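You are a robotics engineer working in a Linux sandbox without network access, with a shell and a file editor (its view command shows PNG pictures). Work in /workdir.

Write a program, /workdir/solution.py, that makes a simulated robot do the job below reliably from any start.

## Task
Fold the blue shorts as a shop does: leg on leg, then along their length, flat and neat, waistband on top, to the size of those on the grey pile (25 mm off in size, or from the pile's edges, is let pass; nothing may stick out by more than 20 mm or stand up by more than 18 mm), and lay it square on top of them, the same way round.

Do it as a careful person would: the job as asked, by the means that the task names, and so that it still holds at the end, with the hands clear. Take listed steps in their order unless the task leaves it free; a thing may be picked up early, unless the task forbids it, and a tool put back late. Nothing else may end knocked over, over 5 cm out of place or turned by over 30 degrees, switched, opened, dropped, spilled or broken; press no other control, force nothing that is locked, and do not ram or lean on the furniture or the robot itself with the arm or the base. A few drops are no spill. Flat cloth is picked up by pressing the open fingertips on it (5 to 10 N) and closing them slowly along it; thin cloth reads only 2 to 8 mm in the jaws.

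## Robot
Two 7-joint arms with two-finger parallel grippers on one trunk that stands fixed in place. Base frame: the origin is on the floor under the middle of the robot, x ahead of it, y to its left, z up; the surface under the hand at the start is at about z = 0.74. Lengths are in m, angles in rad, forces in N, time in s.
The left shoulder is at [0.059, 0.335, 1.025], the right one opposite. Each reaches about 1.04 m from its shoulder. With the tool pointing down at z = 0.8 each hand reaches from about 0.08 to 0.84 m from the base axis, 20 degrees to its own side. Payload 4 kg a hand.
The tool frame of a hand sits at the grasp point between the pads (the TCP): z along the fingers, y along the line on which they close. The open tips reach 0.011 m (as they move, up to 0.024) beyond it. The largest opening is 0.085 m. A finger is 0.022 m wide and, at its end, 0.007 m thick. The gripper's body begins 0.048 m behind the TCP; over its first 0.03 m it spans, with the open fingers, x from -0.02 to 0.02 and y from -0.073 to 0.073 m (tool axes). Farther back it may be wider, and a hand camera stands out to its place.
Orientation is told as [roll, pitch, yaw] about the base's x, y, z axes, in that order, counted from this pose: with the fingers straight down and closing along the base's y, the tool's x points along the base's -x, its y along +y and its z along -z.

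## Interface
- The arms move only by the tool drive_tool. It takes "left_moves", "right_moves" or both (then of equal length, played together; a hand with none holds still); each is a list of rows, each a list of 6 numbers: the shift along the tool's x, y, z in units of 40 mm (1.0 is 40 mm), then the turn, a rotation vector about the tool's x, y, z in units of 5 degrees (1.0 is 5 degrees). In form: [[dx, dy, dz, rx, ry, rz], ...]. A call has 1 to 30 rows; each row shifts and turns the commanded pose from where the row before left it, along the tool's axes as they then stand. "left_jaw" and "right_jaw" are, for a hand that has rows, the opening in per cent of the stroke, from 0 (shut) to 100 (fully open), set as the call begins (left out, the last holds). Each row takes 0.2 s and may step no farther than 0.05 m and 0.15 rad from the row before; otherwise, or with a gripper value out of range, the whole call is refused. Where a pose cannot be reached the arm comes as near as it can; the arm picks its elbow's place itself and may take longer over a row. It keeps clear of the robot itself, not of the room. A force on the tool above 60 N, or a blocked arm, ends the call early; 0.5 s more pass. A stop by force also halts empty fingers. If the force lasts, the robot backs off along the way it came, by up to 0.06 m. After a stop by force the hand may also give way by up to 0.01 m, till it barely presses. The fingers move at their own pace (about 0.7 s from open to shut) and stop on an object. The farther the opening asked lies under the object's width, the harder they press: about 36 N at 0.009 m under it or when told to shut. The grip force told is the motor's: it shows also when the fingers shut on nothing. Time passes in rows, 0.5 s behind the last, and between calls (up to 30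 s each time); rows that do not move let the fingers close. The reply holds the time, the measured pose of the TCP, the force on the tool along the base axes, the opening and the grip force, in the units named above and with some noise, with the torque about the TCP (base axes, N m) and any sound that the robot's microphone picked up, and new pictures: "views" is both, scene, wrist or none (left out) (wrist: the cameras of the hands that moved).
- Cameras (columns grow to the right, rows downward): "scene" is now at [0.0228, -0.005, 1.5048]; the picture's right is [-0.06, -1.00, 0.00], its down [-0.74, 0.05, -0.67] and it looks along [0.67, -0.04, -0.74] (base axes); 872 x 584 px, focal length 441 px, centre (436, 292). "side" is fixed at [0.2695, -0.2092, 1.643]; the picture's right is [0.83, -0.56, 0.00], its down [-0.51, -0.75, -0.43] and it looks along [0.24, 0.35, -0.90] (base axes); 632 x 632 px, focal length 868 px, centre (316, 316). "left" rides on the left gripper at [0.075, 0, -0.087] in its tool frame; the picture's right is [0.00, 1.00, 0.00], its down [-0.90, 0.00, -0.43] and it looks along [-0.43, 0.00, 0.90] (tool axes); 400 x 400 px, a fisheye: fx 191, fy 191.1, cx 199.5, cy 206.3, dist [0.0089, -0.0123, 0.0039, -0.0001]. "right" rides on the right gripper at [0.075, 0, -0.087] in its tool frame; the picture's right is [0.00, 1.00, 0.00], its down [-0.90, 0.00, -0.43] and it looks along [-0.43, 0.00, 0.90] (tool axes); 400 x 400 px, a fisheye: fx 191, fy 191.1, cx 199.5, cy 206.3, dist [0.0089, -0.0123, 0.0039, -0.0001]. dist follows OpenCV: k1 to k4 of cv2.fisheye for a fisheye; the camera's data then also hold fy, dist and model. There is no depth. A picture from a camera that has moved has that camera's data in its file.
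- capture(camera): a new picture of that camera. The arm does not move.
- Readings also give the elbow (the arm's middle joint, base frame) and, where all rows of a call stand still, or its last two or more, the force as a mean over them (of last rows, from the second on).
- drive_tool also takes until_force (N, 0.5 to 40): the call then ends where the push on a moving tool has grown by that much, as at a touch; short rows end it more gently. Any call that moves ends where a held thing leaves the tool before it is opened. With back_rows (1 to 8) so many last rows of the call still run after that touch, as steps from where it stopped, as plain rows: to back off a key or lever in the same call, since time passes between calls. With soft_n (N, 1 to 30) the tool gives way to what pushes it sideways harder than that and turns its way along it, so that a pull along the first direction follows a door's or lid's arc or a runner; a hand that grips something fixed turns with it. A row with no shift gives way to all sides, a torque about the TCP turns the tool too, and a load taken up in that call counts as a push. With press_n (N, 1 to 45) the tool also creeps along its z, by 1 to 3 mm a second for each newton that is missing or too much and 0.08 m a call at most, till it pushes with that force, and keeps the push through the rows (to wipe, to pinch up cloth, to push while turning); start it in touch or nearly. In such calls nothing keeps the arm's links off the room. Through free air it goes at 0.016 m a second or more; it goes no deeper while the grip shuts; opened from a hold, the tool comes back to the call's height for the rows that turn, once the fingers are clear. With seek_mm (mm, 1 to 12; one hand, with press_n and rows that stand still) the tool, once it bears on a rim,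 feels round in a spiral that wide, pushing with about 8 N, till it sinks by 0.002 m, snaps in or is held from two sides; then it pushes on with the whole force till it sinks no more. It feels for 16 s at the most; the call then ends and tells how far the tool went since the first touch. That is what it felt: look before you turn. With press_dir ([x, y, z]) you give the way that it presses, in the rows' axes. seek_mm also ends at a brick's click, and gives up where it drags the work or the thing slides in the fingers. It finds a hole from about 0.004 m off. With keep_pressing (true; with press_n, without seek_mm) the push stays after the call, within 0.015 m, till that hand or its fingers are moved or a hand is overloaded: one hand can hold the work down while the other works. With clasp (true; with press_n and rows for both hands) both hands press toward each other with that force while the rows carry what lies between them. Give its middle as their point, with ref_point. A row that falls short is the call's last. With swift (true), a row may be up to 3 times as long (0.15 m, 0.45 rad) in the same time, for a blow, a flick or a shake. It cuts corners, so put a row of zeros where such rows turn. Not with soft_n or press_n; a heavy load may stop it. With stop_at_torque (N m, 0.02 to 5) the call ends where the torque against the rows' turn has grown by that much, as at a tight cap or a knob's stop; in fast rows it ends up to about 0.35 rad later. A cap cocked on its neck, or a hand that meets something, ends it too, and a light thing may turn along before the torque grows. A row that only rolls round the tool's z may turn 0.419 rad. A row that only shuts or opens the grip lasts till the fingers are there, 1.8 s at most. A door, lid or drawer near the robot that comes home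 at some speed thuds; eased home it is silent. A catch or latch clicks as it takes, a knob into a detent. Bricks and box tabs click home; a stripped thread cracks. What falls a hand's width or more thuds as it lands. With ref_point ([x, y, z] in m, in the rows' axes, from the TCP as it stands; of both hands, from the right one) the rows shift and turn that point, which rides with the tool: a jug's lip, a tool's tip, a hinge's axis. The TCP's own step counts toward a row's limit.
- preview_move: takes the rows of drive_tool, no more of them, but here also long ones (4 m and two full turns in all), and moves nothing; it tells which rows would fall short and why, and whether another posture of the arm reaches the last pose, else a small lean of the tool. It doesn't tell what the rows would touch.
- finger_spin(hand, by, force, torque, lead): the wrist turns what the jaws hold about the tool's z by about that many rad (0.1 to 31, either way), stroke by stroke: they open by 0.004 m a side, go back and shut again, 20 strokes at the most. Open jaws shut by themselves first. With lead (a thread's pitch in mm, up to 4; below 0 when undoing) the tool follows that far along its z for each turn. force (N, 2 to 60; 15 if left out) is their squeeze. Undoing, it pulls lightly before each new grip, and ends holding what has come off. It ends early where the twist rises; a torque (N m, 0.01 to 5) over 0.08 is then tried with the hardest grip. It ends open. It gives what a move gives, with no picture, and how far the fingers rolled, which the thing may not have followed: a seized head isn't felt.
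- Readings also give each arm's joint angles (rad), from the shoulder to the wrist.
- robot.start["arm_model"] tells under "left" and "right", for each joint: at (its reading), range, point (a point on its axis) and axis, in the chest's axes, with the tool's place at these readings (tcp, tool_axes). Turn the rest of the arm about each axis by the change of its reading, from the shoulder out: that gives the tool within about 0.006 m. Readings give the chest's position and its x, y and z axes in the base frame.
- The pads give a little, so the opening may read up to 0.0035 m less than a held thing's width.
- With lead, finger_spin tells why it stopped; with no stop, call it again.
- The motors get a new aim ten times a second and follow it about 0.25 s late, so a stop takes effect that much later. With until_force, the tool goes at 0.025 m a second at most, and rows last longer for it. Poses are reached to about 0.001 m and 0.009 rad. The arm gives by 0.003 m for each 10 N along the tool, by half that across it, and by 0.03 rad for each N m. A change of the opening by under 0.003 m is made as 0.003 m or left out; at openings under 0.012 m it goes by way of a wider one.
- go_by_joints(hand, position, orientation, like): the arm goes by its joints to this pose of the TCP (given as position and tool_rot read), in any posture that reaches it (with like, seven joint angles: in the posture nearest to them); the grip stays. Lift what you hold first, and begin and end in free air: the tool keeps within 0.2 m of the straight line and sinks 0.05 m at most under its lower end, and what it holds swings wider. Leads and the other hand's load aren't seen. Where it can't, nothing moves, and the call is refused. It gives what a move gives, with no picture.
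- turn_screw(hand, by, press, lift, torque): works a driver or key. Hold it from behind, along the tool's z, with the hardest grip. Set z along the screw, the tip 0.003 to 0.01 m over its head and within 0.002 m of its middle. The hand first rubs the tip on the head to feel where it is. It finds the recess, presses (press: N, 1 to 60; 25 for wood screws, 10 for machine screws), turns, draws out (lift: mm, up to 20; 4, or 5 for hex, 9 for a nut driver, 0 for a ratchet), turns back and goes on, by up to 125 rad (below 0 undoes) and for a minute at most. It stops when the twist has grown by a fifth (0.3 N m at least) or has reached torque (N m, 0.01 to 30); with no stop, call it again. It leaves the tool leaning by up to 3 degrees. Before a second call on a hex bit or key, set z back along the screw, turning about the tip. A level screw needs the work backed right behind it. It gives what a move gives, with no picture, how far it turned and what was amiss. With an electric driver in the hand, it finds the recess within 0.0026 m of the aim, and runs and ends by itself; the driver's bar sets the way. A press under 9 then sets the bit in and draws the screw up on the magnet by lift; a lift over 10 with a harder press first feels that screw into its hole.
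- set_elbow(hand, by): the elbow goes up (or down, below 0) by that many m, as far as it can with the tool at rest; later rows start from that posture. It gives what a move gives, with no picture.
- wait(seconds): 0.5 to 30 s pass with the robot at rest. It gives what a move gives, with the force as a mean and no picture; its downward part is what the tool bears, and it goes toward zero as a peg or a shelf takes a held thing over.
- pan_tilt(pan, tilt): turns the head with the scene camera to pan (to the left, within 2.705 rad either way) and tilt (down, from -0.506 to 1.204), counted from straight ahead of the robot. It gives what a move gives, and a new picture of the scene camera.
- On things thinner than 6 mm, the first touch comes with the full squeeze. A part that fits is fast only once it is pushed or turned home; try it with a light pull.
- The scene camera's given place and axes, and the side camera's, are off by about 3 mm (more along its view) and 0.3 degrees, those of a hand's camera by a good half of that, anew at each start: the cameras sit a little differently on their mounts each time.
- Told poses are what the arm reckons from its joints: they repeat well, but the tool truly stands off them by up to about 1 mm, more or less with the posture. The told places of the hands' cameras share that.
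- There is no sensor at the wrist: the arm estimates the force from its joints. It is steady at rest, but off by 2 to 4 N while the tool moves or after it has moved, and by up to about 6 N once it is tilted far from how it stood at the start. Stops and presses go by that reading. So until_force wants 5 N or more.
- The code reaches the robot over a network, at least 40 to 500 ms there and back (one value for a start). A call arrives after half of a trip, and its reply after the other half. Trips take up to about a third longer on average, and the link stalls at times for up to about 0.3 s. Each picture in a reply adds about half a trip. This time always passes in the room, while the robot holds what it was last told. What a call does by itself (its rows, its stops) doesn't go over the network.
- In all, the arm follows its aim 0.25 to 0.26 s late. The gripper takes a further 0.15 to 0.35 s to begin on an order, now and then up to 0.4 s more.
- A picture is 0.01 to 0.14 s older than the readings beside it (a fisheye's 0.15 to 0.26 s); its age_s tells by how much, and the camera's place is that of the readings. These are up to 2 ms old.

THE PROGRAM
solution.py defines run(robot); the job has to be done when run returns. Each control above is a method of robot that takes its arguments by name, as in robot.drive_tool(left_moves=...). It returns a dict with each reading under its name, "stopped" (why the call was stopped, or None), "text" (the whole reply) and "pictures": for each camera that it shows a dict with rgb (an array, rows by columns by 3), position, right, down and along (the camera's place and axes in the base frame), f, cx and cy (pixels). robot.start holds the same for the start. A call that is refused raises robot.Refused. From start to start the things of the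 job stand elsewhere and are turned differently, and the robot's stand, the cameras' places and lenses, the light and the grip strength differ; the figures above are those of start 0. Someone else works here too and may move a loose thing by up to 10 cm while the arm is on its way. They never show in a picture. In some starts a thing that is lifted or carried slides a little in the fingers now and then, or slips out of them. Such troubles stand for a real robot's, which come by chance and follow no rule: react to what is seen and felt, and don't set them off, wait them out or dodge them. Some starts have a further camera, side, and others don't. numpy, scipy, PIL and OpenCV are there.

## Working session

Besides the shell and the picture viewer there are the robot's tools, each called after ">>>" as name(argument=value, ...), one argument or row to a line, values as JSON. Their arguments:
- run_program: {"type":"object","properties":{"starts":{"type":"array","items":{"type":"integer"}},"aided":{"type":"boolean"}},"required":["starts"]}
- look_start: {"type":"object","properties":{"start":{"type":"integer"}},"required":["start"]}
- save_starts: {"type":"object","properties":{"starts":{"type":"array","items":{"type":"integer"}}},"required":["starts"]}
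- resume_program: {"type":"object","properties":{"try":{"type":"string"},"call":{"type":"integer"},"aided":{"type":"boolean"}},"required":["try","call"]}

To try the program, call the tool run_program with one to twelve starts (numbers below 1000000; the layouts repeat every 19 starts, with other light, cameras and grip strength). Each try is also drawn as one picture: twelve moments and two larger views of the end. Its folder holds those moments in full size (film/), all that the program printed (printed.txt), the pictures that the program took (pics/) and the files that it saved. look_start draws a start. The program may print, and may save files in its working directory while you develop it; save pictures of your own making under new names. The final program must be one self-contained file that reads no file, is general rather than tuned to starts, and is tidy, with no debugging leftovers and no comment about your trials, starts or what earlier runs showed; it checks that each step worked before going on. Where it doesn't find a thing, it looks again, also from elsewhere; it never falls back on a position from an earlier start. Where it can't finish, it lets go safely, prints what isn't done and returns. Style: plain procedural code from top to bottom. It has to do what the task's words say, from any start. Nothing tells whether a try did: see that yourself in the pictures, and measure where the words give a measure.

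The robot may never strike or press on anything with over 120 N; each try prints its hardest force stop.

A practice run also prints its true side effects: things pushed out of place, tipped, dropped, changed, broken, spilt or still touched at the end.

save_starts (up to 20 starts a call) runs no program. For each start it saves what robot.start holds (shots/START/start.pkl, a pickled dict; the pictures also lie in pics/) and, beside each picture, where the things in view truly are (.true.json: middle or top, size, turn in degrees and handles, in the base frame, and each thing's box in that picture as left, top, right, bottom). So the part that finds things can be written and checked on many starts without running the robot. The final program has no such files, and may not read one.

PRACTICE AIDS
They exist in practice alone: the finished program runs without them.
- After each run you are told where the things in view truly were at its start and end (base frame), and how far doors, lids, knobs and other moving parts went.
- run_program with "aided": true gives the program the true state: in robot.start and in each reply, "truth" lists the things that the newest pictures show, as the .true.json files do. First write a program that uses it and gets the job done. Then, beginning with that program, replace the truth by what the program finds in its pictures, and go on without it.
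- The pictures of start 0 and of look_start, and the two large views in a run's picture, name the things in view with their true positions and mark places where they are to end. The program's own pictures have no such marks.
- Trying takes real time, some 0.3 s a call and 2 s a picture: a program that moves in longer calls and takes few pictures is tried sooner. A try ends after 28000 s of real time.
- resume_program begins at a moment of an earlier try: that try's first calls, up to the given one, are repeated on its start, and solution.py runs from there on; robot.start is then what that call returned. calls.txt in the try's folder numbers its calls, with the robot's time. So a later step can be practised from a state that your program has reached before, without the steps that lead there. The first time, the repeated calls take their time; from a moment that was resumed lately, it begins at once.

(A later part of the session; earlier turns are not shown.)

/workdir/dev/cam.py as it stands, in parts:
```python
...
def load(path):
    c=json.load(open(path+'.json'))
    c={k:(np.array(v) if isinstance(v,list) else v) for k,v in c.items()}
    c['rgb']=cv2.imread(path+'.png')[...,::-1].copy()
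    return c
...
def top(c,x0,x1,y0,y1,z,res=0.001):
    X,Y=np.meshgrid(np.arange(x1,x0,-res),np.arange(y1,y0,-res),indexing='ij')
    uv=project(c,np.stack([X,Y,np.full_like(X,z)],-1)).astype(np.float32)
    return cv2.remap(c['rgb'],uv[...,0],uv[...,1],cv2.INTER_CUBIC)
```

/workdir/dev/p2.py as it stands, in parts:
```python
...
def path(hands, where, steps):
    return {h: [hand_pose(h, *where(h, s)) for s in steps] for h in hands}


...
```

```bash
cd /workdir; cat dev/pick.py; cat dev/stage.py; cat dev/t_dry.py; cat dev/dry0.py; cat dev/mk.sh; wc -l dev/fake.py
```

```text
"""pick.py RUN_START:CALL:CAM[:top] ...: chosen pictures side by side; call -1 is the last"""
import sys, os, numpy as np, cv2
sys.path.insert(0, '/workdir/dev')
from stage import *
px = int(os.environ.get('PX', 400)); half = float(os.environ.get('HALF', 0.28)); ims = []
for a in sys.argv[1:]:
    r, n, cam, *mode = a.split(':'); d = glob.glob('runs/%s*' % r)[0] if '_' not in r else 'runs/' + r.replace('_', '_start')
    L, ev = events(d); cam = {'l': 'left', 'r': 'right', 's': 'scene'}[cam]
    ks = [k for k in sorted(ev) if os.path.exists('%s/pics/%03d_%s.png' % (d, ev[k], cam))]
    n = int(n); k = ks[n] if n < 0 else max(k for k in ks if k <= n)
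    c = load('%s/pics/%03d_%s' % (d, ev[k], cam))
    if mode:
        t = top(c, 0.1, 1.2, -1.1, 0.9, 0.745, 0.01).astype(float)
        m = ((t[..., 2] - t[..., 0]) / (t[..., 2] + t[..., 0] + 12) > 0.13) & (t[..., 2] > t[..., 1])
        ii, jj = np.nonzero(m); x, y = 1.2 - 0.01 * np.mean(np.percentile(ii, [2, 98])), 0.9 - 0.01 * np.mean(np.percentile(jj, [2, 98]))
        im = cv2.resize(top(c, x - half, x + half, y - half, y + half, float(os.environ.get('Z', 0.748)), 2 * half / px), (px, px))
    else:
        im = c['rgb']; g = im.astype(float); m = ((g[..., 2] - g[..., 0]) / (g[..., 2] + g[..., 0] + 12) > 0.13) & (g[..., 2] > g[..., 1])
        m = cv2.morphologyEx(m.astype(np.uint8), cv2.MORPH_OPEN, np.ones((5, 5)))
        ii, jj = np.nonzero(m)
        if len(ii):
            (i0, i1), (j0, j1) = np.percentile(ii, [0.3, 99.7]), np.percentile(jj, [0.3, 99.7]); k2 = int(min(max(i1 - i0, j1 - j0) / 2 + 14, 200))
            i, j = int(np.clip((i0 + i1) / 2, k2, im.shape[0] - k2)), int(np.clip((j0 + j1) / 2, k2, im.shape[1] - k2)); im = im[i - k2:i + k2, j - k2:j + k2]
        im = cv2.resize(im, (px, px), interpolation=cv2.INTER_CUBIC)
    m = im[..., 2].astype(int) - im[..., 0] > 20; g = 165. / np.median(im[..., 2][m]) if m.any() else 1
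    im = np.ascontiguousarray(np.clip(im * g, 0, 255).astype(np.uint8))
    cv2.putText(im, '%s #%d %s' % (r, k, cam[0]), (4, 16), 0, 0.5, (255, 0, 0), 1); ims.append(im)
cv2.imwrite(os.environ.get('OUT', 'dev/v.png'), tile(ims, int(os.environ.get('COLS', 4)))[..., ::-1])
"""stage.py RUN TAG [cam] [offset] [starts]: montage of the picture taken at each log line holding TAG"""
import sys, glob, re, os, numpy as np, cv2
sys.path.insert(0, '/workdir/dev')
from cam import *
def events(d):
    groups = sorted({int(os.path.basename(f).split('_')[0]) for f in glob.glob(d + '/pics/*.png') if re.match(r'\d+_', os.path.basename(f))})
    L = open(d + '/log.txt').read().split('\n')
    if any('PIC' in l for l in L):
        calls = [int(l[1:].split('|')[0]) for l in L if ' PIC' in l]
        return L, dict(zip(calls, groups[len(groups) - len(calls):]))
    calls = sorted({int(l[1:].split('|')[0]) for l in L if 'views=' in l or 'TRUTH' in l})
    return L, dict(zip(calls[::-1], groups[::-1]))
def tile(ims, cols):
    while len(ims) % cols: ims.append(np.zeros_like(ims[0]))
    return np.vstack([np.hstack(ims[i:i + cols]) for i in range(0, len(ims), cols)])
if __name__ == '__main__':
    run, tag = sys.argv[1:3]
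    cam = sys.argv[3] if len(sys.argv) > 3 else 'scene'
    off = int(sys.argv[4]) if len(sys.argv) > 4 else 0
    dirs = ['runs/%s_start%s' % (run, s) for s in sys.argv[5].split(',')] if len(sys.argv) > 5 else sorted(glob.glob('runs/%s_start*' % run), key=lambda d: int(d.split('start')[1]))
    half = float(os.environ.get('HALF', 0.37)); px = int(os.environ.get('PX', 440)); ims = []
    for d in dirs:
        if not os.path.exists(d + '/log.txt'): continue
        L, ev = events(d)
        for l in L:
            if re.search(tag, l):
                n = int(l[1:].split('|')[0])
                cs = [k for k in sorted(ev) if os.path.exists('%s/pics/%03d_%s.png' % (d, ev[k], cam))]
                before = [k for k in cs if k <= n]
                i = len(before) - 1 + off
                if not 0 <= i < len(cs): continue
                c = load('%s/pics/%03d_%s' % (d, ev[cs[i]], cam))
                if os.environ.get('RAW'):
                    im = cv2.resize(c['rgb'], (px, px * c['rgb'].shape[0] // c['rgb'].shape[1]), interpolation=cv2.INTER_CUBIC)
                else:
                    t = top(c, 0.1, 1.2, -1.1, 0.9, 0.745, 0.01).astype(float)
                    m = ((t[..., 2] - t[..., 0]) / (t[..., 2] + t[..., 0] + 12) > 0.13) & (t[..., 2] > t[..., 1])
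                    ii, jj = np.nonzero(m)
                    x, y = (1.2 - 0.01 * np.median(ii), 0.9 - 0.01 * np.median(jj)) if len(ii) else (0.6, 0)
                    im = cv2.resize(top(c, x - half, x + half, y - half, y + half, float(os.environ.get('Z', 0.745)), 2 * half / px), (px, px))
                    im = np.clip(im.astype(float) * float(os.environ.get('GAIN', 1.25)), 0, 255).astype(np.uint8)
                im = np.ascontiguousarray(im)
                cv2.putText(im, '%s #%d' % (d.split('start')[1], cs[i]), (4, 18), 0, 0.6, (255, 0, 0), 2)
                ims.append(im)
    cv2.imwrite(os.environ.get('OUT', 'dev/v.png'), tile(ims, int(os.environ.get('COLS', 4)))[..., ::-1])
import sys, os; sys.path.insert(0, '/workdir/dev')
from fake import *
from multiprocessing import Pool
piles = {0:(.49,-.463,-97),1:(.601,-.548,-71),2:(.115,-.87,-135),3:(.586,-.747,-105),4:(.409,-.483,-91),5:(.597,-.554,-82),6:(.504,-.535,-70),7:(.455,-.498,-98),8:(.564,-.405,-100),9:(.588,-.185,-79),10:(.711,-.601,-96),11:(.648,-.611,-98),12:(.638,-.619,-107),13:(.643,-.095,-84),14:(.689,-.47,-66),15:(.646,-.5,-66),16:(.646,-.542,-101),17:(.475,-.107,-112),18:(.618,-.442,-90)}
def one(s):
    m = loadsol()
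    d = '/tmp/fake/x_start%d' % s; os.makedirs(d, exist_ok=True); os.chdir(d)
    if os.path.exists('log.txt'): os.remove('log.txt')
    x, y, a = piles[s]
    rb = Fake(s, dict(name='folded grey shorts', centre=[x, y, .764], yaw=a))
    m.find_pile = lambda c: (m.DRY.get('pile', np.array([x + .01, y, np.radians(a + 90)])), .2)
    try: m.run(rb)
    except Exception as e:
        import traceback; return '%d CRASH %s' % (s, traceback.format_exc()[-700:])
    L = open('log.txt').read().split('\n')
    return '%d t=%.0f calls %d\n' % (s, rb.t, m.STATE['n']) + '\n'.join('    ' + l[:170] for l in L if any(k in l for k in ('NO ', 'drawn', 'hem', 'LOST', 'END', 'GOAL', 'CLOSE', 'PUSH', 'BACK')))
if __name__ == '__main__':
    for r in Pool(2).map(one, [int(a) for a in sys.argv[1:]] or range(19)): print(r)

# ---- dry run: the arms go through the motions above the cloth, with made-up masks
def polymask(P):
    im = np.zeros(GX.shape, np.uint8)
    cv2.fillPoly(im, [np.round(np.stack([(GY[0, 0] - P[:, 1]) / CELL, (GX[0, 0] - P[:, 0]) / CELL], -1)).astype(np.int32)], 1)
    return im > 0
FLAT = np.vstack([SEAM, INSEAM, INSEAM[-2::-1] * MIRROR, SEAM[::-1] * MIRROR, SEAM[:1]])
DRY = {'mask': None}
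_mask, _drive, _hang, _letgo, _legs, _length, _pile, _note = shorts_mask, drive, hang_and_lay, let_go, fold_legs, fold_length, lay_on_pile, note
shorts_mask = lambda c, z=0.746: _mask(robot_start['pictures']['scene'], 0.76) if DRY['mask'] is None else DRY['mask']
tension = lambda: 0
def note(r):
    _note(r)
    for h in HANDS: STATE[h + '_gripper_width'] = 0.008
    return r
def drive(robot, poses, **options):
    options.pop('press_n', None)
    if options.get('views') in ('both', 'scene') : options.pop('views')
    lift = lambda q: np.array([q[0], q[1], max(q[2], FLOOR), *q[3:]])
    for h in poses:
        if np.linalg.norm(lift(AIM[h]) - AIM[h]) > 0: AIM[h] = lift(AIM[h])
    r = _drive(robot, {h: [lift(q) for q in qs] for h, qs in poses.items()}, **options)
    if STATE['short']: say('SHORT', *[(h, np.round(qs[-1], 3).tolist()) for h, qs in poses.items()])
    for h, qs in poses.items():
        if not STATE['short'] and not r['stopped']: AIM[h] = qs[-1].copy()
    return r
def hang_and_lay(robot, ends, trail, length, *a, **k):
    _hang(robot, ends, trail, length, *a, **k)
    mid = np.mean([tip(h)[:2] for h in ends], 0)
    if len(ends) == 1:
        q = mid + heading(trail) * 0.58; e = np.array([.05, 0])
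        DRY['mask'] = polymask(np.array([mid, (mid + q) / 2 + e, q, (mid + q) / 2 - e]))
    else:
        wide = 'swing' not in k
        DRY['pose'] = np.array([*(mid + on_table(0.41 if wide else -0.024, 0)), ROOM['turn'] + np.pi * wide])
        DRY['mask'] = polymask(placed(FLAT, DRY['pose']))
def fold_legs(robot):
    _legs(robot); DRY['mask'] = polymask(placed(HALF, DRY['pose']))
def fold_length(robot):
    _length(robot); DRY['mask'] = polymask(placed(FOLDED, np.array([*placed([0.42, -0.155], DRY['pose']), DRY['pose'][2]])))
_push = push_pile
def push_pile(robot, goal):
    on = DRY.get('on'); _push(robot, goal); DRY['pile'] = goal
    if on: DRY['mask'] = polymask(placed(FOLDED, goal))
def lay_on_pile(robot):
    _pile(robot); DRY['on'] = 1; DRY['mask'] = polymask(placed(FOLDED, ROOM['pile']))
_run = run
def run(robot):
    global robot_start
    robot_start = robot.start
    _run(robot)
FLOOR = 0.
#!/bin/bash
# mk.sh EXTRA...: solution.py from the parts, and extra files after them
cd /workdir; cat dev/dbg.py dev/p1.py dev/p2.py dev/p3.py > solution.py
for f in "$@"; do echo >> solution.py; cat dev/$f >> solution.py; done
python3 -c "import ast;ast.parse(open('/workdir/solution.py').read())"
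49 dev/fake.py
```

```bash
cd /workdir; ls runs/037_start195 runs/037_start195/film; tail -22 runs/037_start195/log.txt | cut -c1-330; PX=480 COLS=4 python3 dev/pick.py 037_195:122:r 037_195:-1:r 037_206:113:r 037_206:134:r 037_238:181:r 037_238:202:r 037_191:96:r 037_191:-1:r
```

```text
runs/037_start195:
calls.txt
film
film.png
log.txt
pics
printed.txt
solution.py

runs/037_start195/film:
00_0s.png
01_19s.png
02_48s.png
03_70s.png
04_108s.png
05_129s.png
06_174s.png
07_202s.png
08_252s.png
09_297s.png
10_343s.png
11_351s.png
[134|323.6|2435]   drive 3 views=scene  ('r', [0.643, -0.675, 0.948, 0.0, 0.0, 0.183], [-1.9, -0.8, -0.6], 0.0148, [-0.7, -0.8, 0.6])
[134|323.6|2435] PAT hem 0.808
[135|325.7|2437]   drive 3 right_j=17 swift=True  ('r', [0.512, -0.662, 0.848, 0.0, 0.0, 0.183], [-0.1, -0.4, 1.0], 0.0145, [-1.1, -0.9, 0.3])
[136|332.6|2475]   drive 30 swift=True  ('r', [0.473, -0.451, 0.848, 0.0, 0.0, 0.183], [0.2, 0.0, -0.2], 0.0145, [-0.9, -0.9, -0.2])
[137|334.8|2479] PIC
[137|334.8|2479]    TRUTH 0.805 0.31 [[0.682, -0.658, 0.774], [0.691, -0.686, 0.774], [0.729, -0.538, 0.788], [0.713, -0.541, 0.791]] [0.701, -0.381, 0.792] [[0.703, -0.381, 0.781], [0.461, -0.426, 0.791], [0.508, -0.69, 0.779], [0.689, -0.694, 0.785]]
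[137|334.8|2479]   drive 3 views=scene  ('r', [0.473, -0.451, 0.948, 0.0, 0.0, 0.183], [-0.6, 0.5, 0.8], 0.0145, [-0.9, -1.0, -0.0])
[137|334.8|2479] PAT spine 0.805
[138|337.2|2481]   drive 6 right_j=17 swift=True  ('r', [0.736, -0.548, 0.844, 0.079, 0.015, 0.183], [-0.6, -0.1, -1.3], 0.0145, [-0.5, -0.8, 0.3])
[139|342.0|2508]   drive 20 swift=True  ('r', [0.706, -0.553, 0.843, 0.0, 0.0, 0.183], [-0.1, -0.1, -0.7], 0.0148, [-0.5, -0.8, 0.3])
[140|343.3|2512] PIC
[140|343.3|2512]    TRUTH 0.805 0.31 [[0.682, -0.658, 0.774], [0.691, -0.686, 0.774], [0.73, -0.538, 0.786], [0.712, -0.542, 0.789]] [0.702, -0.381, 0.792] [[0.704, -0.381, 0.781], [0.461, -0.426, 0.791], [0.508, -0.69, 0.779], [0.689, -0.694, 0.785]]
[140|343.3|2512]   drive 3 views=scene  ('r', [0.706, -0.553, 0.943, 0.0, 0.0, 0.183], [-0.9, -0.7, 0.1], 0.0148, [-0.4, -0.8, 0.4])
[140|343.3|2512] PAT deep 0.805
[141|346.5|2515]   drive 5 swift=True  ('r', [0.38, -0.57, 1.08, 0.0, 0.0, 0.0], [-1.3, 0.6, -0.7], 0.0145, [-1.4, -1.1, 0.3])
[142|346.5|2516] PIC
[142|346.5|2516]    TRUTH 0.805 0.31 [[0.682, -0.658, 0.774], [0.691, -0.686, 0.774], [0.73, -0.538, 0.786], [0.712, -0.542, 0.789]] [0.702, -0.381, 0.792] [[0.704, -0.381, 0.781], [0.461, -0.426, 0.791], [0.508, -0.69, 0.779], [0.689, -0.694, 0.785]]
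[143|349.2|2520] PIC
[143|349.2|2520]    TRUTH 0.805 0.31 [[0.682, -0.658, 0.774], [0.691, -0.686, 0.774], [0.73, -0.538, 0.786], [0.712, -0.542, 0.789]] [0.702, -0.381, 0.792] [[0.704, -0.381, 0.781], [0.461, -0.426, 0.791], [0.508, -0.69, 0.779], [0.689, -0.694, 0.785]]
[143|349.2|2520]   drive 3 views=wrist swift=True  ('r', [0.537, -0.525, 1.07, -0.0, 0.0, -0.379], [0.3, -0.6, 0.5], 0.0145, [-0.8, -0.9, -0.3])
[143|349.2|2520] AFTER 0.805 0.878 [[0.008, 0.012], [0.002, -0.003]]
[144|351.1|2522]   drive 2 swift=True  ('r', [0.38, -0.57, 1.08, 0.0, 0.0, 0.0], [-0.6, -0.6, 0.2], 0.0145, [-1.4, -1.1, 0.3])
```

View /workdir/dev/v.png

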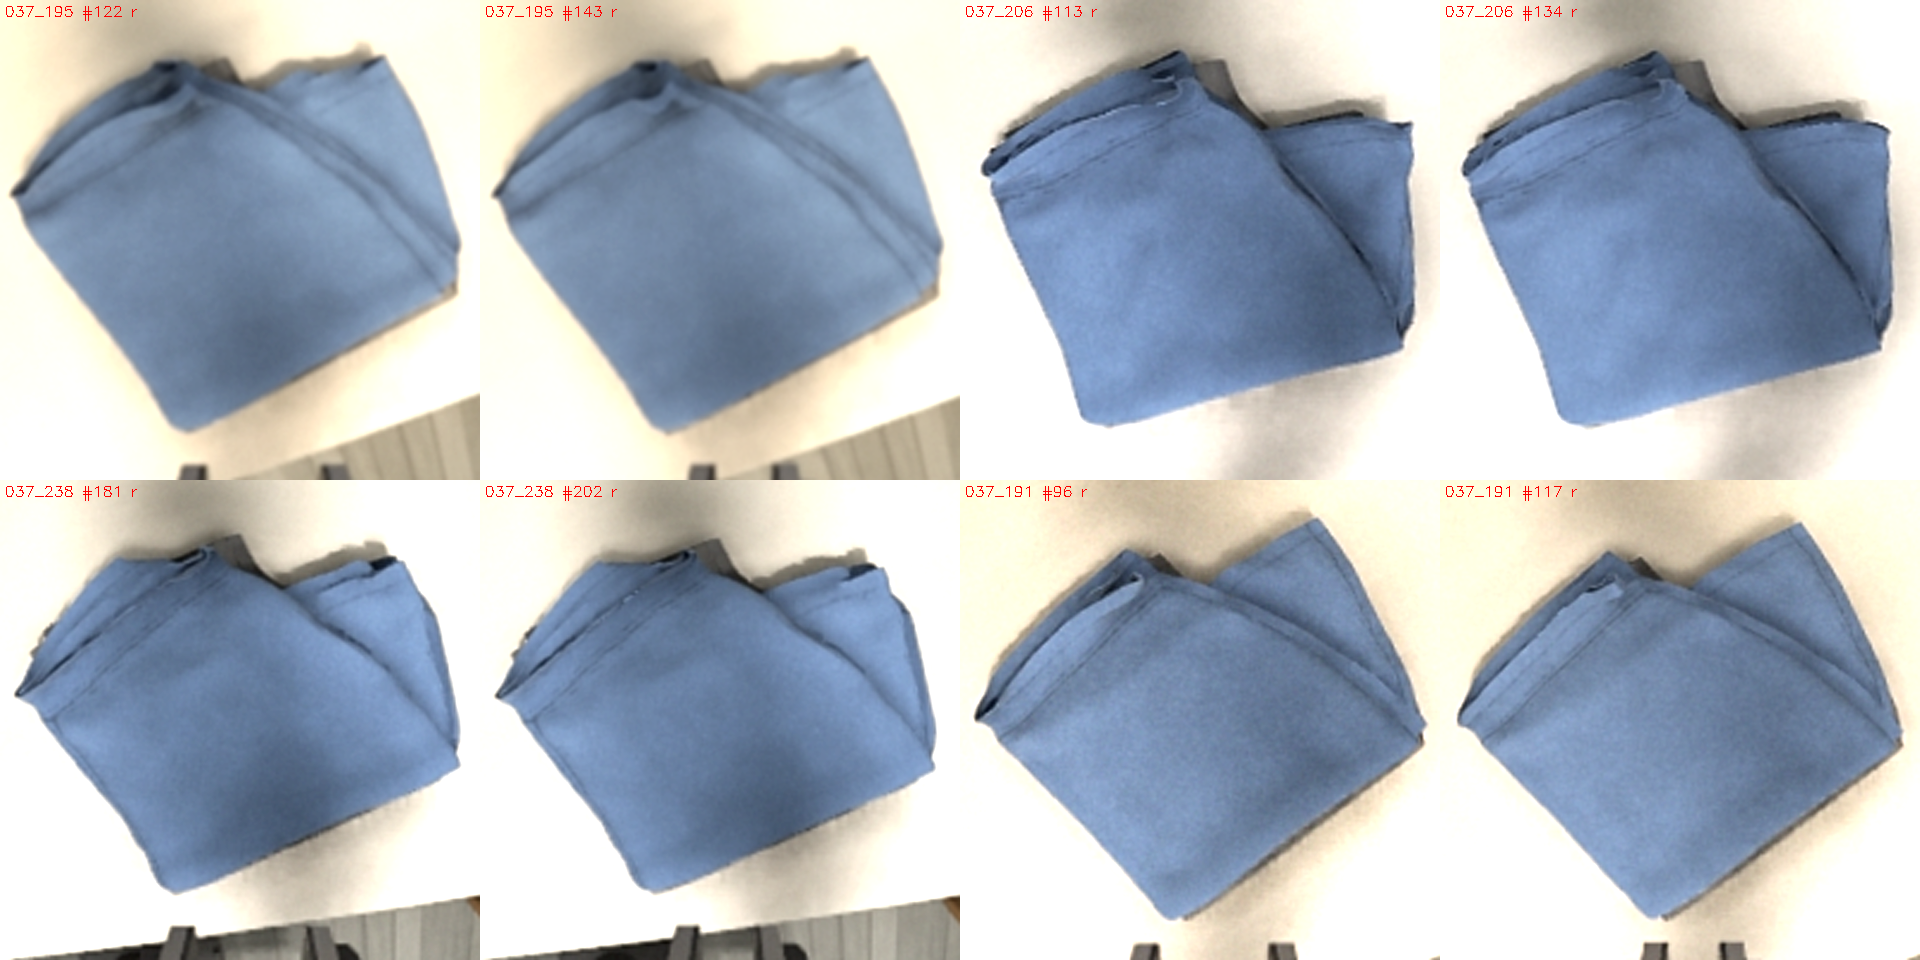

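```bash
cd /workdir; ls shots | tr '\n' ' '; ls shots/2 shots/2/pics; cat shots/2/pics/*scene*.true.json | head -c 3000; echo; cat dev/fake.py; ls runs | grep -E 'start(2|21|40|59|78|97|116|135|154|173|192|211)$'
```

```text
0 1 10 11 12 13 14 15 16 17 18 2 200 201 202 203 204 205 206 207 208 209 210 211 212 213 214 215 216 217 218 219 220 221 222 223 224 225 226 227 228 229 230 231 232 233 234 235 236 237 238 239 3 4 5 6 7 8 9 shots/2:
pics
start.pkl

shots/2/pics:
000_left.json
000_left.png
000_left.true.json
000_right.json
000_right.png
000_right.true.json
000_scene.json
000_scene.png
000_scene.true.json
000_side.json
000_side.png
000_side.true.json
{"time_s": 0.0, "things": [{"name": "blue shorts", "centre": [0.489, -0.59, 0.769], "corners": [[0.569, -0.48, 0.741], [0.374, -0.509, 0.741], [0.398, -0.678, 0.752], [0.635, -0.641, 0.742]], "top_z": 0.829, "own_corners": [[0.514, -0.498, 0.748], [0.404, -0.538, 0.741], [0.502, -0.666, 0.742], [0.563, -0.524, 0.745]], "lies_open": 0.2, "neck": [0.599, -0.624, 0.742], "box": [315, 186, 399, 261]}]}
"""Kinematic stand-in for the robot, to catch Python errors and unreachable poses offline."""
import sys, os, pickle, importlib.util, json
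import numpy as np, cv2
from scipy.spatial.transform import Rotation as Rot
def loadsol():
    spec = importlib.util.spec_from_file_location('solution', '/workdir/solution.py'); m = importlib.util.module_from_spec(spec); spec.loader.exec_module(m); return m
class Fake:
    class Refused(Exception): pass
    def __init__(s, start, pile):
        s.start = pickle.load(open('/workdir/shots/%d/start.pkl' % start, 'rb'))
        s.p = {h: np.array(s.start[h + '_position']) for h in ('left', 'right')}
        s.R = {h: Rot.from_euler('xyz', s.start[h + '_tool_rot']).as_matrix() @ np.diag([-1., 1, -1]) for h in s.p}
        s.w = {h: 0.085 for h in s.p}; s.t = 0; s.pile = pile
    def reply(s):
        r = dict(t=s.t, stopped=None, text='', pictures=dict(s.start['pictures']), truth=[s.pile])
        for h in s.p:
            r[h + '_position'] = s.p[h].tolist(); r[h + '_tool_rot'] = Rot.from_matrix(s.R[h] @ np.diag([-1., 1, -1])).as_euler('xyz').tolist()
            r[h + '_force'] = [0, 0, 0]; r[h + '_gripper_width'] = s.w[h]; r[h + '_joint angles'] = [-1.25, 0.62, -1.3, 1.4, 0.6, 1.6, 0.]
        return r
    def drive_tool(s, swift=False, **kw):
        n = set(); track = {h: [(s.p[h], s.R[h])] for h in s.p}
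        for h in s.p:
            rows = kw.get(h + '_moves')
            if rows is None:
                assert h + '_jaw' not in kw; continue
            n.add(len(rows)); assert 1 <= len(rows) <= 30
            for r in rows:
                d, a = np.array(r[:3]) * 0.04, np.radians(5) * np.array(r[3:])
                k = 3 if swift else 1
                assert np.linalg.norm(d) <= 0.05 * k and np.linalg.norm(a) <= 0.15 * k, (d, a, swift)
                s.p[h] = s.p[h] + s.R[h] @ d; s.R[h] = s.R[h] @ Rot.from_rotvec(a).as_matrix(); track[h].append((s.p[h], s.R[h]))
            if h + '_jaw' in kw: s.w[h] = max(0.004, kw[h + '_jaw'] * 0.00085)
        assert len(n) == 1
        from clear import clearance
        at = lambda h, i: track[h][min(i, len(track[h]) - 1)]
        c = min(clearance({h: at(h, i)[0] for h in s.p}, {h: at(h, i)[1] for h in s.p}) for i in range(max(n) + 1))
        if c[0] < 0.135: open('log.txt', 'a').write('   CLOSE %.3f %s %s\n' % (c[0], {h[0]: np.round(s.p[h], 2).tolist() for h in s.p}, c[1:]))
        s.t += 0.2 * n.pop() + 0.8
        return s.reply()
    def go_by_joints(s, hand, position, orientation, like):
        s.p[hand] = np.array(position); s.R[hand] = Rot.from_euler('xyz', orientation).as_matrix() @ np.diag([-1., 1, -1]); s.t += 2
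        return s.reply()
    def wait(s, seconds): s.t += seconds; return s.reply()
    def pan_tilt(s, pan, tilt): s.t += 1; return s.reply()
    def capture(s, camera): s.t += 0.3; return s.reply()
def polymask(m, P):
    im = np.zeros(m.GX.shape, np.uint8)
    cv2.fillPoly(im, [np.round(np.stack([(m.GY[0, 0] - P[:, 1]) / m.RES, (m.GX[0, 0] - P[:, 0]) / m.RES], -1)).astype(np.int32)], 1)
    return im > 0
010_start2
025_start2
```

>>> look_start(
  start=2,
)

```text
t: 0.0
left_position: [0.3737, -0.0444, 1.0968]
left_tool_rot: [-0.001, 0.0, 0.002]
left_force: [0.0, 0.0, 0.0]
left_wrist_torque: [0.0, 0.0, 0.0]
left_gripper_width: 0.0851
left_finger_force: 0.1
left_joint angles: [0.894, 0.424, 0.042, 1.152, -0.017, 1.566, 2.285]
left_elbow: [0.1729, 0.1979, 1.4081]
right_position: [0.4955, -0.5192, 1.0497]
right_tool_rot: [-0.002, -0.002, 0.002]
right_force: [0.0, 0.0, 0.0]
right_wrist_torque: [0.0, 0.0, 0.0]
right_gripper_width: 0.0851
right_finger_force: 0.1
right_joint angles: [0.073, 0.464, 0.789, 1.36, -0.326, 1.449, -2.44]
right_elbow: [0.2521, -0.323, 1.3991]
chest position: [-0.0, -0.0001, 1.0248]
chest axes: [[1.0, 0.0, 0.0], [0.0, 1.0, 0.0], [0.0, 0.0, 1.0]]
head pan, tilt: [-1.086, 0.998]
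pictures: runs/038_start2/pics/000_scene.png, runs/038_start2/pics/000_right.png, runs/038_start2/pics/000_left.png, runs/038_start2/pics/000_side.png
```

View /workdir/runs/038_start2/pics/000_scene.png

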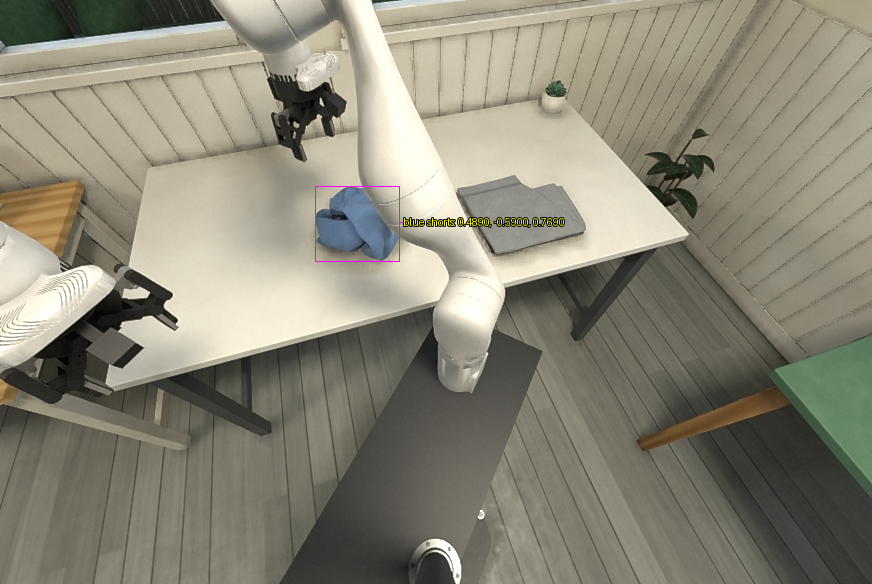

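```bash
cd /workdir; head -c 2500 runs/025_start2/log.txt; cat runs/025_start2/printed.txt; ls runs/025_start2/pics; cat dev/cam.py; cat dev/clear.py
```

```text
000_left.json
000_left.png
000_right.json
000_right.png
000_scene.json
000_scene.png
000_side.json
000_side.png
import numpy as np, cv2, json
def load(path):
    c=json.load(open(path+'.json'))
    c={k:(np.array(v) if isinstance(v,list) else v) for k,v in c.items()}
    c['rgb']=cv2.imread(path+'.png')[...,::-1].copy()
    return c
def project(c,P):
    d=np.asarray(P,float)-c['position']
    x,y,z=d@c['right'],d@c['down'],d@c['along']
    if c.get('model')=='fisheye':
        r=np.hypot(x,y)+1e-12; t=np.arctan2(r,z); k=c['dist']
        s=t*(1+k[0]*t**2+k[1]*t**4+k[2]*t**6+k[3]*t**8)/r
        return np.stack([c['cx']+c['f']*x*s,c['cy']+c['fy']*y*s],-1)
    z=np.maximum(z,1e-6)
    return np.stack([c['cx']+c['f']*x/z,c['cy']+c['f']*y/z],-1)
def top(c,x0,x1,y0,y1,z,res=0.001):
    X,Y=np.meshgrid(np.arange(x1,x0,-res),np.arange(y1,y0,-res),indexing='ij')
    uv=project(c,np.stack([X,Y,np.full_like(X,z)],-1)).astype(np.float32)
    return cv2.remap(c['rgb'],uv[...,0],uv[...,1],cv2.INTER_CUBIC)
"""rough arm-to-arm clearance from tool poses"""
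import numpy as np
SH = {'left': np.array([0.059, 0.335, 1.025]), 'right': np.array([0.059, -0.335, 1.025])}
def links(h, p, R, up=0.8):
    z = R[:, 2]; w = p - 0.31 * z; g = np.linalg.norm(w - SH[h]); al = (w - SH[h]) / g; sd = 1 if h == 'left' else -1
    out = np.cross([0, 0, sd], al); out /= np.linalg.norm(out)
    b = np.arccos(np.clip((0.3143 ** 2 + g ** 2 - 0.4208 ** 2) / (2 * 0.3143 * g), -1, 1))
    f = al * np.cos(b) - (up * sd * np.cross(al, out) + np.sqrt(1 - up * up) * out) * np.sin(b)
    e = w - 0.3143 * f; t = np.linspace(0, 1, 12)[:, None]
    P = np.vstack([SH[h] + (e - SH[h]) * t, e + (w - e) * t, w + (p - 0.07 * z - w) * t, [p - 0.1 * z + 0.06 * R[:, 0]]])
    return P
def clearance(p, R):
    best = (9,)
    for up in (0.7, 0.9):
        A, B = (links(h, p[h], R[h], up) for h in ('left', 'right'))
        D = np.linalg.norm(A[:, None] - B[None], axis=2); i, j = np.unravel_index(D.argmin(), D.shape)
        name = lambda i: ['upper', 'fore', 'hand', 'cam'][i // 12] + str(i % 12)
        best = min(best, (D.min(), 'L' + name(i), 'R' + name(j), np.round(R['left'][:, 2], 2).tolist(), np.round(R['right'][:, 2], 2).tolist()))
    return best
if __name__ == '__main__':
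    import sys; sys.path.insert(0, '/workdir/dev')
    from fake import loadsol
    m = loadsol()
    for l, r in [([0.784, 0.244, 0.875, 0.119, -0.015, -0.009], [0.434, 0.339, 0.871, 0.301, 0.228, 0.599]), ([0.78, 0.244, 0.875, 0.119, -0.015, -0.009], [0.421, 0.33, 0.926, 0.302, 0.23, 0.598])]:
        q = {'left': np.array(l), 'right': np.array(r)}
        print(clearance({h: q[h][:3] for h in q}, {h: m.frame(q[h]) for h in q}))head: cannot open 'runs/025_start2/log.txt' for reading: No such file or directory
cat: runs/025_start2/printed.txt: No such file or directory
```

```bash
cd /workdir; cat > /tmp/l2.py <<'E'
import sys; sys.path.insert(0,'dev')
from cam import *
c=load('shots/2/pics/000_scene')
def bp(u,v,z=0.74):
    d=c['along']+c['right']*(u-c['cx'])/c['f']+c['down']*(v-c['cy'])/c['f']
    return (c['position']+d*(z-c['position'][2])/d[2])[:2]
P={k:bp(*v) for k,v in dict(nl=(105,390),fl=(148,168),fr=(568,98),nr=(688,237),plant=(554,110),heap=(355,230)).items()}
P.update({k:bp(*v,0.772) for k,v in dict(p1=(458,188),p2=(516,175),p3=(585,230),p4=(493,250),p5=(557,184)).items()})
d=P['nl']-P['nr']; a=np.arctan2(d[1],d[0])-np.pi/2; print(np.degrees(a))
R=np.array([[np.cos(a),np.sin(a)],[-np.sin(a),np.cos(a)]])
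P['LS']=np.array([.059,.335]);P['RS']=np.array([.059,-.335])
for k,p in P.items(): print(k,p.round(3),(R@p).round(3), np.linalg.norm(p-P['LS']).round(3), np.linalg.norm(p-P['RS']).round(3))
im=top(c,-0.5,1.5,-1.6,0.6,0.74,0.0025).copy()
px=lambda p:(int((0.6-p[1])/0.0025),int((1.5-p[0])/0.0025))
for k,col in (('LS',(255,0,0)),('RS',(0,160,0))):
    for r in (0.02,0.85,1.0): cv2.circle(im,px(P[k]),int(r/0.0025),col,1)
cv2.imwrite('dev/v.png',im[...,::-1])
E
python3 /tmp/l2.py
```

```text
-45.17227860529017
nl [0.715 0.062] [0.46 0.55] 0.71 0.766
fl [ 1.26  -0.479] [1.228 0.556] 1.451 1.21
fr [ 0.168 -1.531] [ 1.204 -0.961] 1.869 1.201
nr [-0.338 -0.985] [ 0.46  -0.934] 1.378 0.761
plant [ 0.19  -1.425] [ 1.145 -0.869] 1.765 1.098
heap [ 0.506 -0.57 ] [ 0.76  -0.043] 1.009 0.504
p1 [ 0.308 -0.831] [ 0.806 -0.367] 1.192 0.555
p2 [ 0.176 -0.967] [ 0.81  -0.557] 1.307 0.643
p3 [-0.072 -0.841] [ 0.545 -0.644] 1.183 0.523
p4 [ 0.122 -0.659] [ 0.553 -0.378] 0.996 0.33
p5 [ 0.051 -0.986] [ 0.736 -0.659] 1.321 0.651
LS [0.059 0.335] [-0.196  0.278] 0.0 0.67
RS [ 0.059 -0.335] [ 0.279 -0.194] 0.67 0.0
```

View /workdir/dev/v.png

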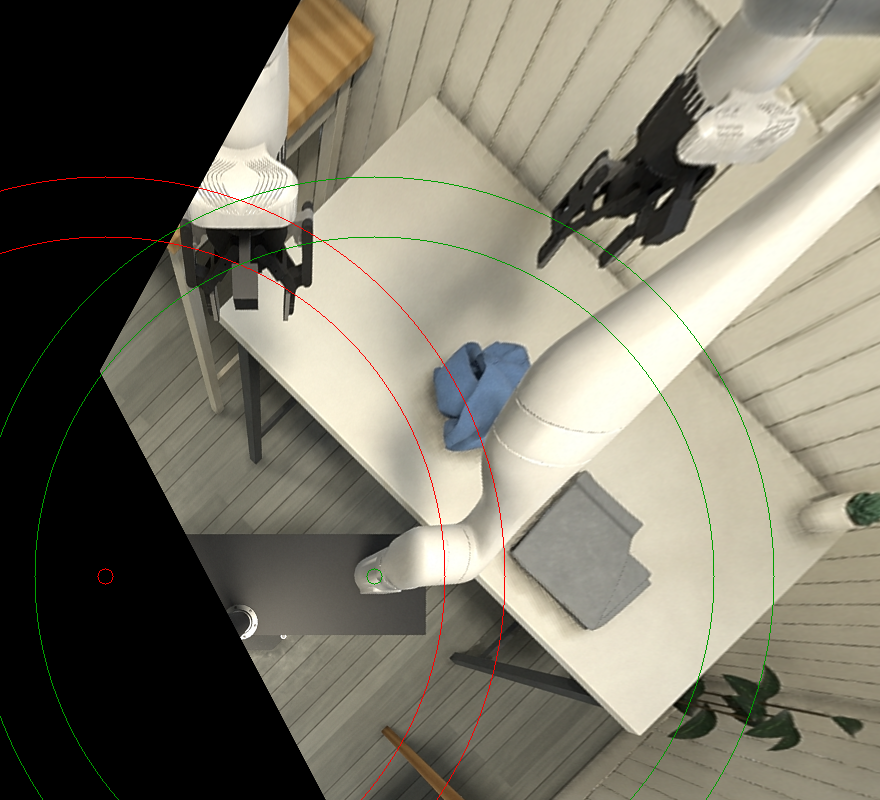

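```bash
cd /workdir; grep -E 'TRUTH|STATE|leg|pinch|HALF|FOLDED|edge|LOST|MISS' runs/037_start205/log.txt | awk -F'|' '{n=substr($1,2)+0; if (n>=55 && n<=131) print}' | cut -c1-230; PX=480 COLS=4 HALF=0.36 python3 dev/pick.py 037_205:58:s:t 037_205:74:s:t 037_205:87:l 037_205:101:l 037_205:115:l 037_205:152:r 037_195:93:s:t 037_195:106:l
```

```text
[59|126.8|1080]    TRUTH 0.772 0.93 [[0.852, 0.391, 0.763], [0.862, -0.194, 0.754], [0.407, -0.086, 0.749], [0.399, 0.262, 0.747]] [0.403, 0.085, 0.745] [[0.86, 0.383, 0.754], [0.39, 0.269, 0.742], [0.403, -0.091, 0.745], [0.855, 
[59|126.8|1080] STATE 0 1 0.221 [0.397, 0.085, 0.028] 0.996 0.378
[59|126.8|1080] leg 1 [0.474, 0.287] [0.466, 0.064] 0.253 0.29
[59|126.8|1080] leg -1 [0.468, 0.29] [0.463, 0.051] 0.298 0.305
[60|126.8|1082]    TRUTH 0.772 0.93 [[0.852, 0.391, 0.763], [0.862, -0.194, 0.754], [0.407, -0.086, 0.749], [0.399, 0.262, 0.747]] [0.403, 0.085, 0.745] [[0.86, 0.383, 0.754], [0.39, 0.269, 0.742], [0.403, -0.091, 0.745], [0.855, 
[60|126.8|1082] leg 1 [0.474, 0.286] [0.466, 0.064] 0.252 0.291
[60|126.8|1082] leg -1 [0.468, 0.29] [0.463, 0.052] 0.298 0.31
[61|131.6|1088]    TRUTH 0.772 0.93 [[0.852, 0.391, 0.763], [0.862, -0.194, 0.754], [0.407, -0.086, 0.749], [0.399, 0.262, 0.747]] [0.403, 0.085, 0.745] [[0.86, 0.383, 0.754], [0.39, 0.269, 0.742], [0.403, -0.091, 0.745], [0.855, 
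[61|131.6|1088] pinch ('left', [0.863, 0.384], [0.853, 0.389]) ('right', [0.393, 0.266], [0.398, 0.272])
[64|135.3|1112] MISS
[66|137.6|1131]    TRUTH 0.767 0.94 [[0.859, 0.39, 0.751], [0.862, -0.193, 0.754], [0.405, -0.084, 0.749], [0.402, 0.268, 0.743]] [0.402, 0.089, 0.745] [[0.867, 0.387, 0.742], [0.414, 0.286, 0.741], [0.402, -0.089, 0.744], [0.855,
[66|137.6|1131] pinch ('left', [0.863, 0.384], [0.858, 0.392])
[74|152.3|1246]    TRUTH 0.777 0.51 [[0.856, -0.231, 0.764], [0.863, -0.207, 0.741], [0.41, -0.081, 0.748], [0.411, -0.099, 0.765]] [0.414, 0.057, 0.768] [[0.412, 0.068, 0.754], [0.401, -0.104, 0.748], [0.87, -0.238, 0.75], [0.869
[74|152.3|1247] HALF [0.413, 0.067, -0.034] 0.855 0.119 [[-0.003, -0.299], [0.466, 0.008]]
[74|152.3|1247] leg -1 [0.461, 0.294] [0.45, 0.009] 0.258 0.297
[75|155.8|1251]    TRUTH 0.777 0.51 [[0.856, -0.231, 0.764], [0.863, -0.207, 0.741], [0.41, -0.081, 0.748], [0.411, -0.099, 0.765]] [0.414, 0.057, 0.768] [[0.412, 0.068, 0.754], [0.401, -0.104, 0.748], [0.87, -0.238, 0.75], [0.869
[81|165.0|1341] edge 0.0 {'left': np.float64(0.0033835606565433838), 'right': np.float64(-0.004355912783745783)} {'left': np.float64(-0.01653967475925807), 'right': np.float64(-0.15154655077413773)}
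[86|178.8|1481]    TRUTH 0.783 0.32 [[0.851, -0.229, 0.765], [0.863, -0.207, 0.742], [0.813, 0.014, 0.762], [0.964, -0.118, 0.755]] [0.957, 0.044, 0.76] [[0.711, 0.075, 0.758], [0.702, -0.224, 0.746], [0.865, -0.235, 0.749], [0.94
[87|181.5|1485]    TRUTH 0.783 0.32 [[0.851, -0.229, 0.765], [0.863, -0.207, 0.742], [0.813, 0.014, 0.762], [0.964, -0.118, 0.755]] [0.957, 0.044, 0.76] [[0.711, 0.075, 0.758], [0.702, -0.224, 0.746], [0.865, -0.235, 0.749], [0.94
[87|181.5|1486] FOLDED [0.837, -0.084, -0.036] 0.855 0.072 [0.272, 0.315]
[88|183.2|1488]    TRUTH 0.783 0.32 [[0.851, -0.229, 0.765], [0.863, -0.207, 0.742], [0.813, 0.014, 0.762], [0.964, -0.118, 0.755]] [0.957, 0.044, 0.76] [[0.711, 0.075, 0.758], [0.702, -0.224, 0.746], [0.865, -0.235, 0.749], [0.94
[89|186.6|1493]    TRUTH 0.783 0.32 [[0.851, -0.229, 0.765], [0.863, -0.207, 0.742], [0.813, 0.014, 0.762], [0.964, -0.118, 0.755]] [0.957, 0.044, 0.76] [[0.711, 0.075, 0.758], [0.702, -0.224, 0.746], [0.865, -0.235, 0.749], [0.94
[95|195.6|1589] LOST lay_on_pile Lost('the fingers did not catch all layers')
[100|207.2|1680]    TRUTH 0.783 0.31 [[0.873, -0.225, 0.764], [0.882, -0.203, 0.741], [0.818, 0.015, 0.762], [0.962, -0.12, 0.755]] [0.961, 0.042, 0.76] [[0.73, 0.076, 0.764], [0.718, -0.222, 0.752], [0.882, -0.236, 0.759], [0.954
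[101|210.6|1685]    TRUTH 0.783 0.31 [[0.873, -0.225, 0.764], [0.882, -0.203, 0.741], [0.818, 0.015, 0.762], [0.962, -0.12, 0.755]] [0.961, 0.042, 0.76] [[0.73, 0.076, 0.764], [0.718, -0.222, 0.752], [0.882, -0.236, 0.759], [0.954
[101|210.6|1685] FOLDED [0.843, -0.079, 0.042] 0.775 0.068 [0.263, 0.316]
[102|212.3|1688]    TRUTH 0.783 0.31 [[0.873, -0.225, 0.764], [0.882, -0.203, 0.741], [0.818, 0.015, 0.762], [0.962, -0.12, 0.755]] [0.961, 0.042, 0.76] [[0.73, 0.076, 0.764], [0.718, -0.222, 0.752], [0.882, -0.236, 0.759], [0.954
[103|215.8|1693]    TRUTH 0.783 0.31 [[0.873, -0.225, 0.764], [0.882, -0.203, 0.741], [0.818, 0.015, 0.762], [0.962, -0.12, 0.755]] [0.961, 0.042, 0.76] [[0.73, 0.076, 0.764], [0.718, -0.222, 0.752], [0.882, -0.236, 0.759], [0.954
[109|224.9|1791] LOST lay_on_pile Lost('the fingers did not catch all layers')
[114|232.4|1845]    TRUTH 0.783 0.3 [[0.89, -0.222, 0.764], [0.898, -0.199, 0.741], [0.831, 0.018, 0.762], [0.977, -0.116, 0.755]] [0.974, 0.047, 0.759] [[0.746, 0.08, 0.762], [0.734, -0.22, 0.763], [0.899, -0.232, 0.759], [0.967,
[115|235.8|1849]    TRUTH 0.783 0.3 [[0.89, -0.222, 0.764], [0.898, -0.199, 0.741], [0.831, 0.018, 0.762], [0.977, -0.116, 0.755]] [0.974, 0.047, 0.759] [[0.746, 0.08, 0.762], [0.734, -0.22, 0.763], [0.899, -0.232, 0.759], [0.967,
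[115|235.8|1849] FOLDED [0.856, -0.076, 0.053] 0.763 0.069 [0.265, 0.318]
[116|238.2|1853]    TRUTH 0.783 0.3 [[0.89, -0.222, 0.764], [0.898, -0.199, 0.741], [0.831, 0.018, 0.762], [0.977, -0.116, 0.755]] [0.974, 0.047, 0.759] [[0.746, 0.08, 0.762], [0.734, -0.22, 0.763], [0.899, -0.232, 0.759], [0.967,
[117|241.6|1858]    TRUTH 0.783 0.3 [[0.89, -0.222, 0.764], [0.898, -0.199, 0.741], [0.831, 0.018, 0.762], [0.977, -0.116, 0.755]] [0.974, 0.047, 0.759] [[0.746, 0.08, 0.762], [0.734, -0.22, 0.763], [0.899, -0.232, 0.759], [0.967,
[123|250.4|1955] edge -0.133 {'left': np.float64(-0.10684831956820778), 'right': np.float64(-0.13057746092572045)} {'left': np.float64(0.1193790095374743), 'right': np.float64(-0.10720750697854206)}
[130|270.9|2145]    TRUTH 0.805 0.32 [[0.765, -0.605, 0.792], [0.774, -0.528, 0.774], [0.761, -0.451, 0.797], [0.781, -0.473, 0.784]] [0.71, -0.324, 0.789] [[0.704, -0.316, 0.787], [0.48, -0.394, 0.785], [0.596, -0.675, 0.79], [0.
[131|272.6|2148]    TRUTH 0.805 0.32 [[0.765, -0.605, 0.792], [0.774, -0.528, 0.774], [0.761, -0.451, 0.797], [0.781, -0.473, 0.784]] [0.71, -0.324, 0.789] [[0.704, -0.316, 0.787], [0.48, -0.394, 0.785], [0.596, -0.675, 0.79], [0.
```

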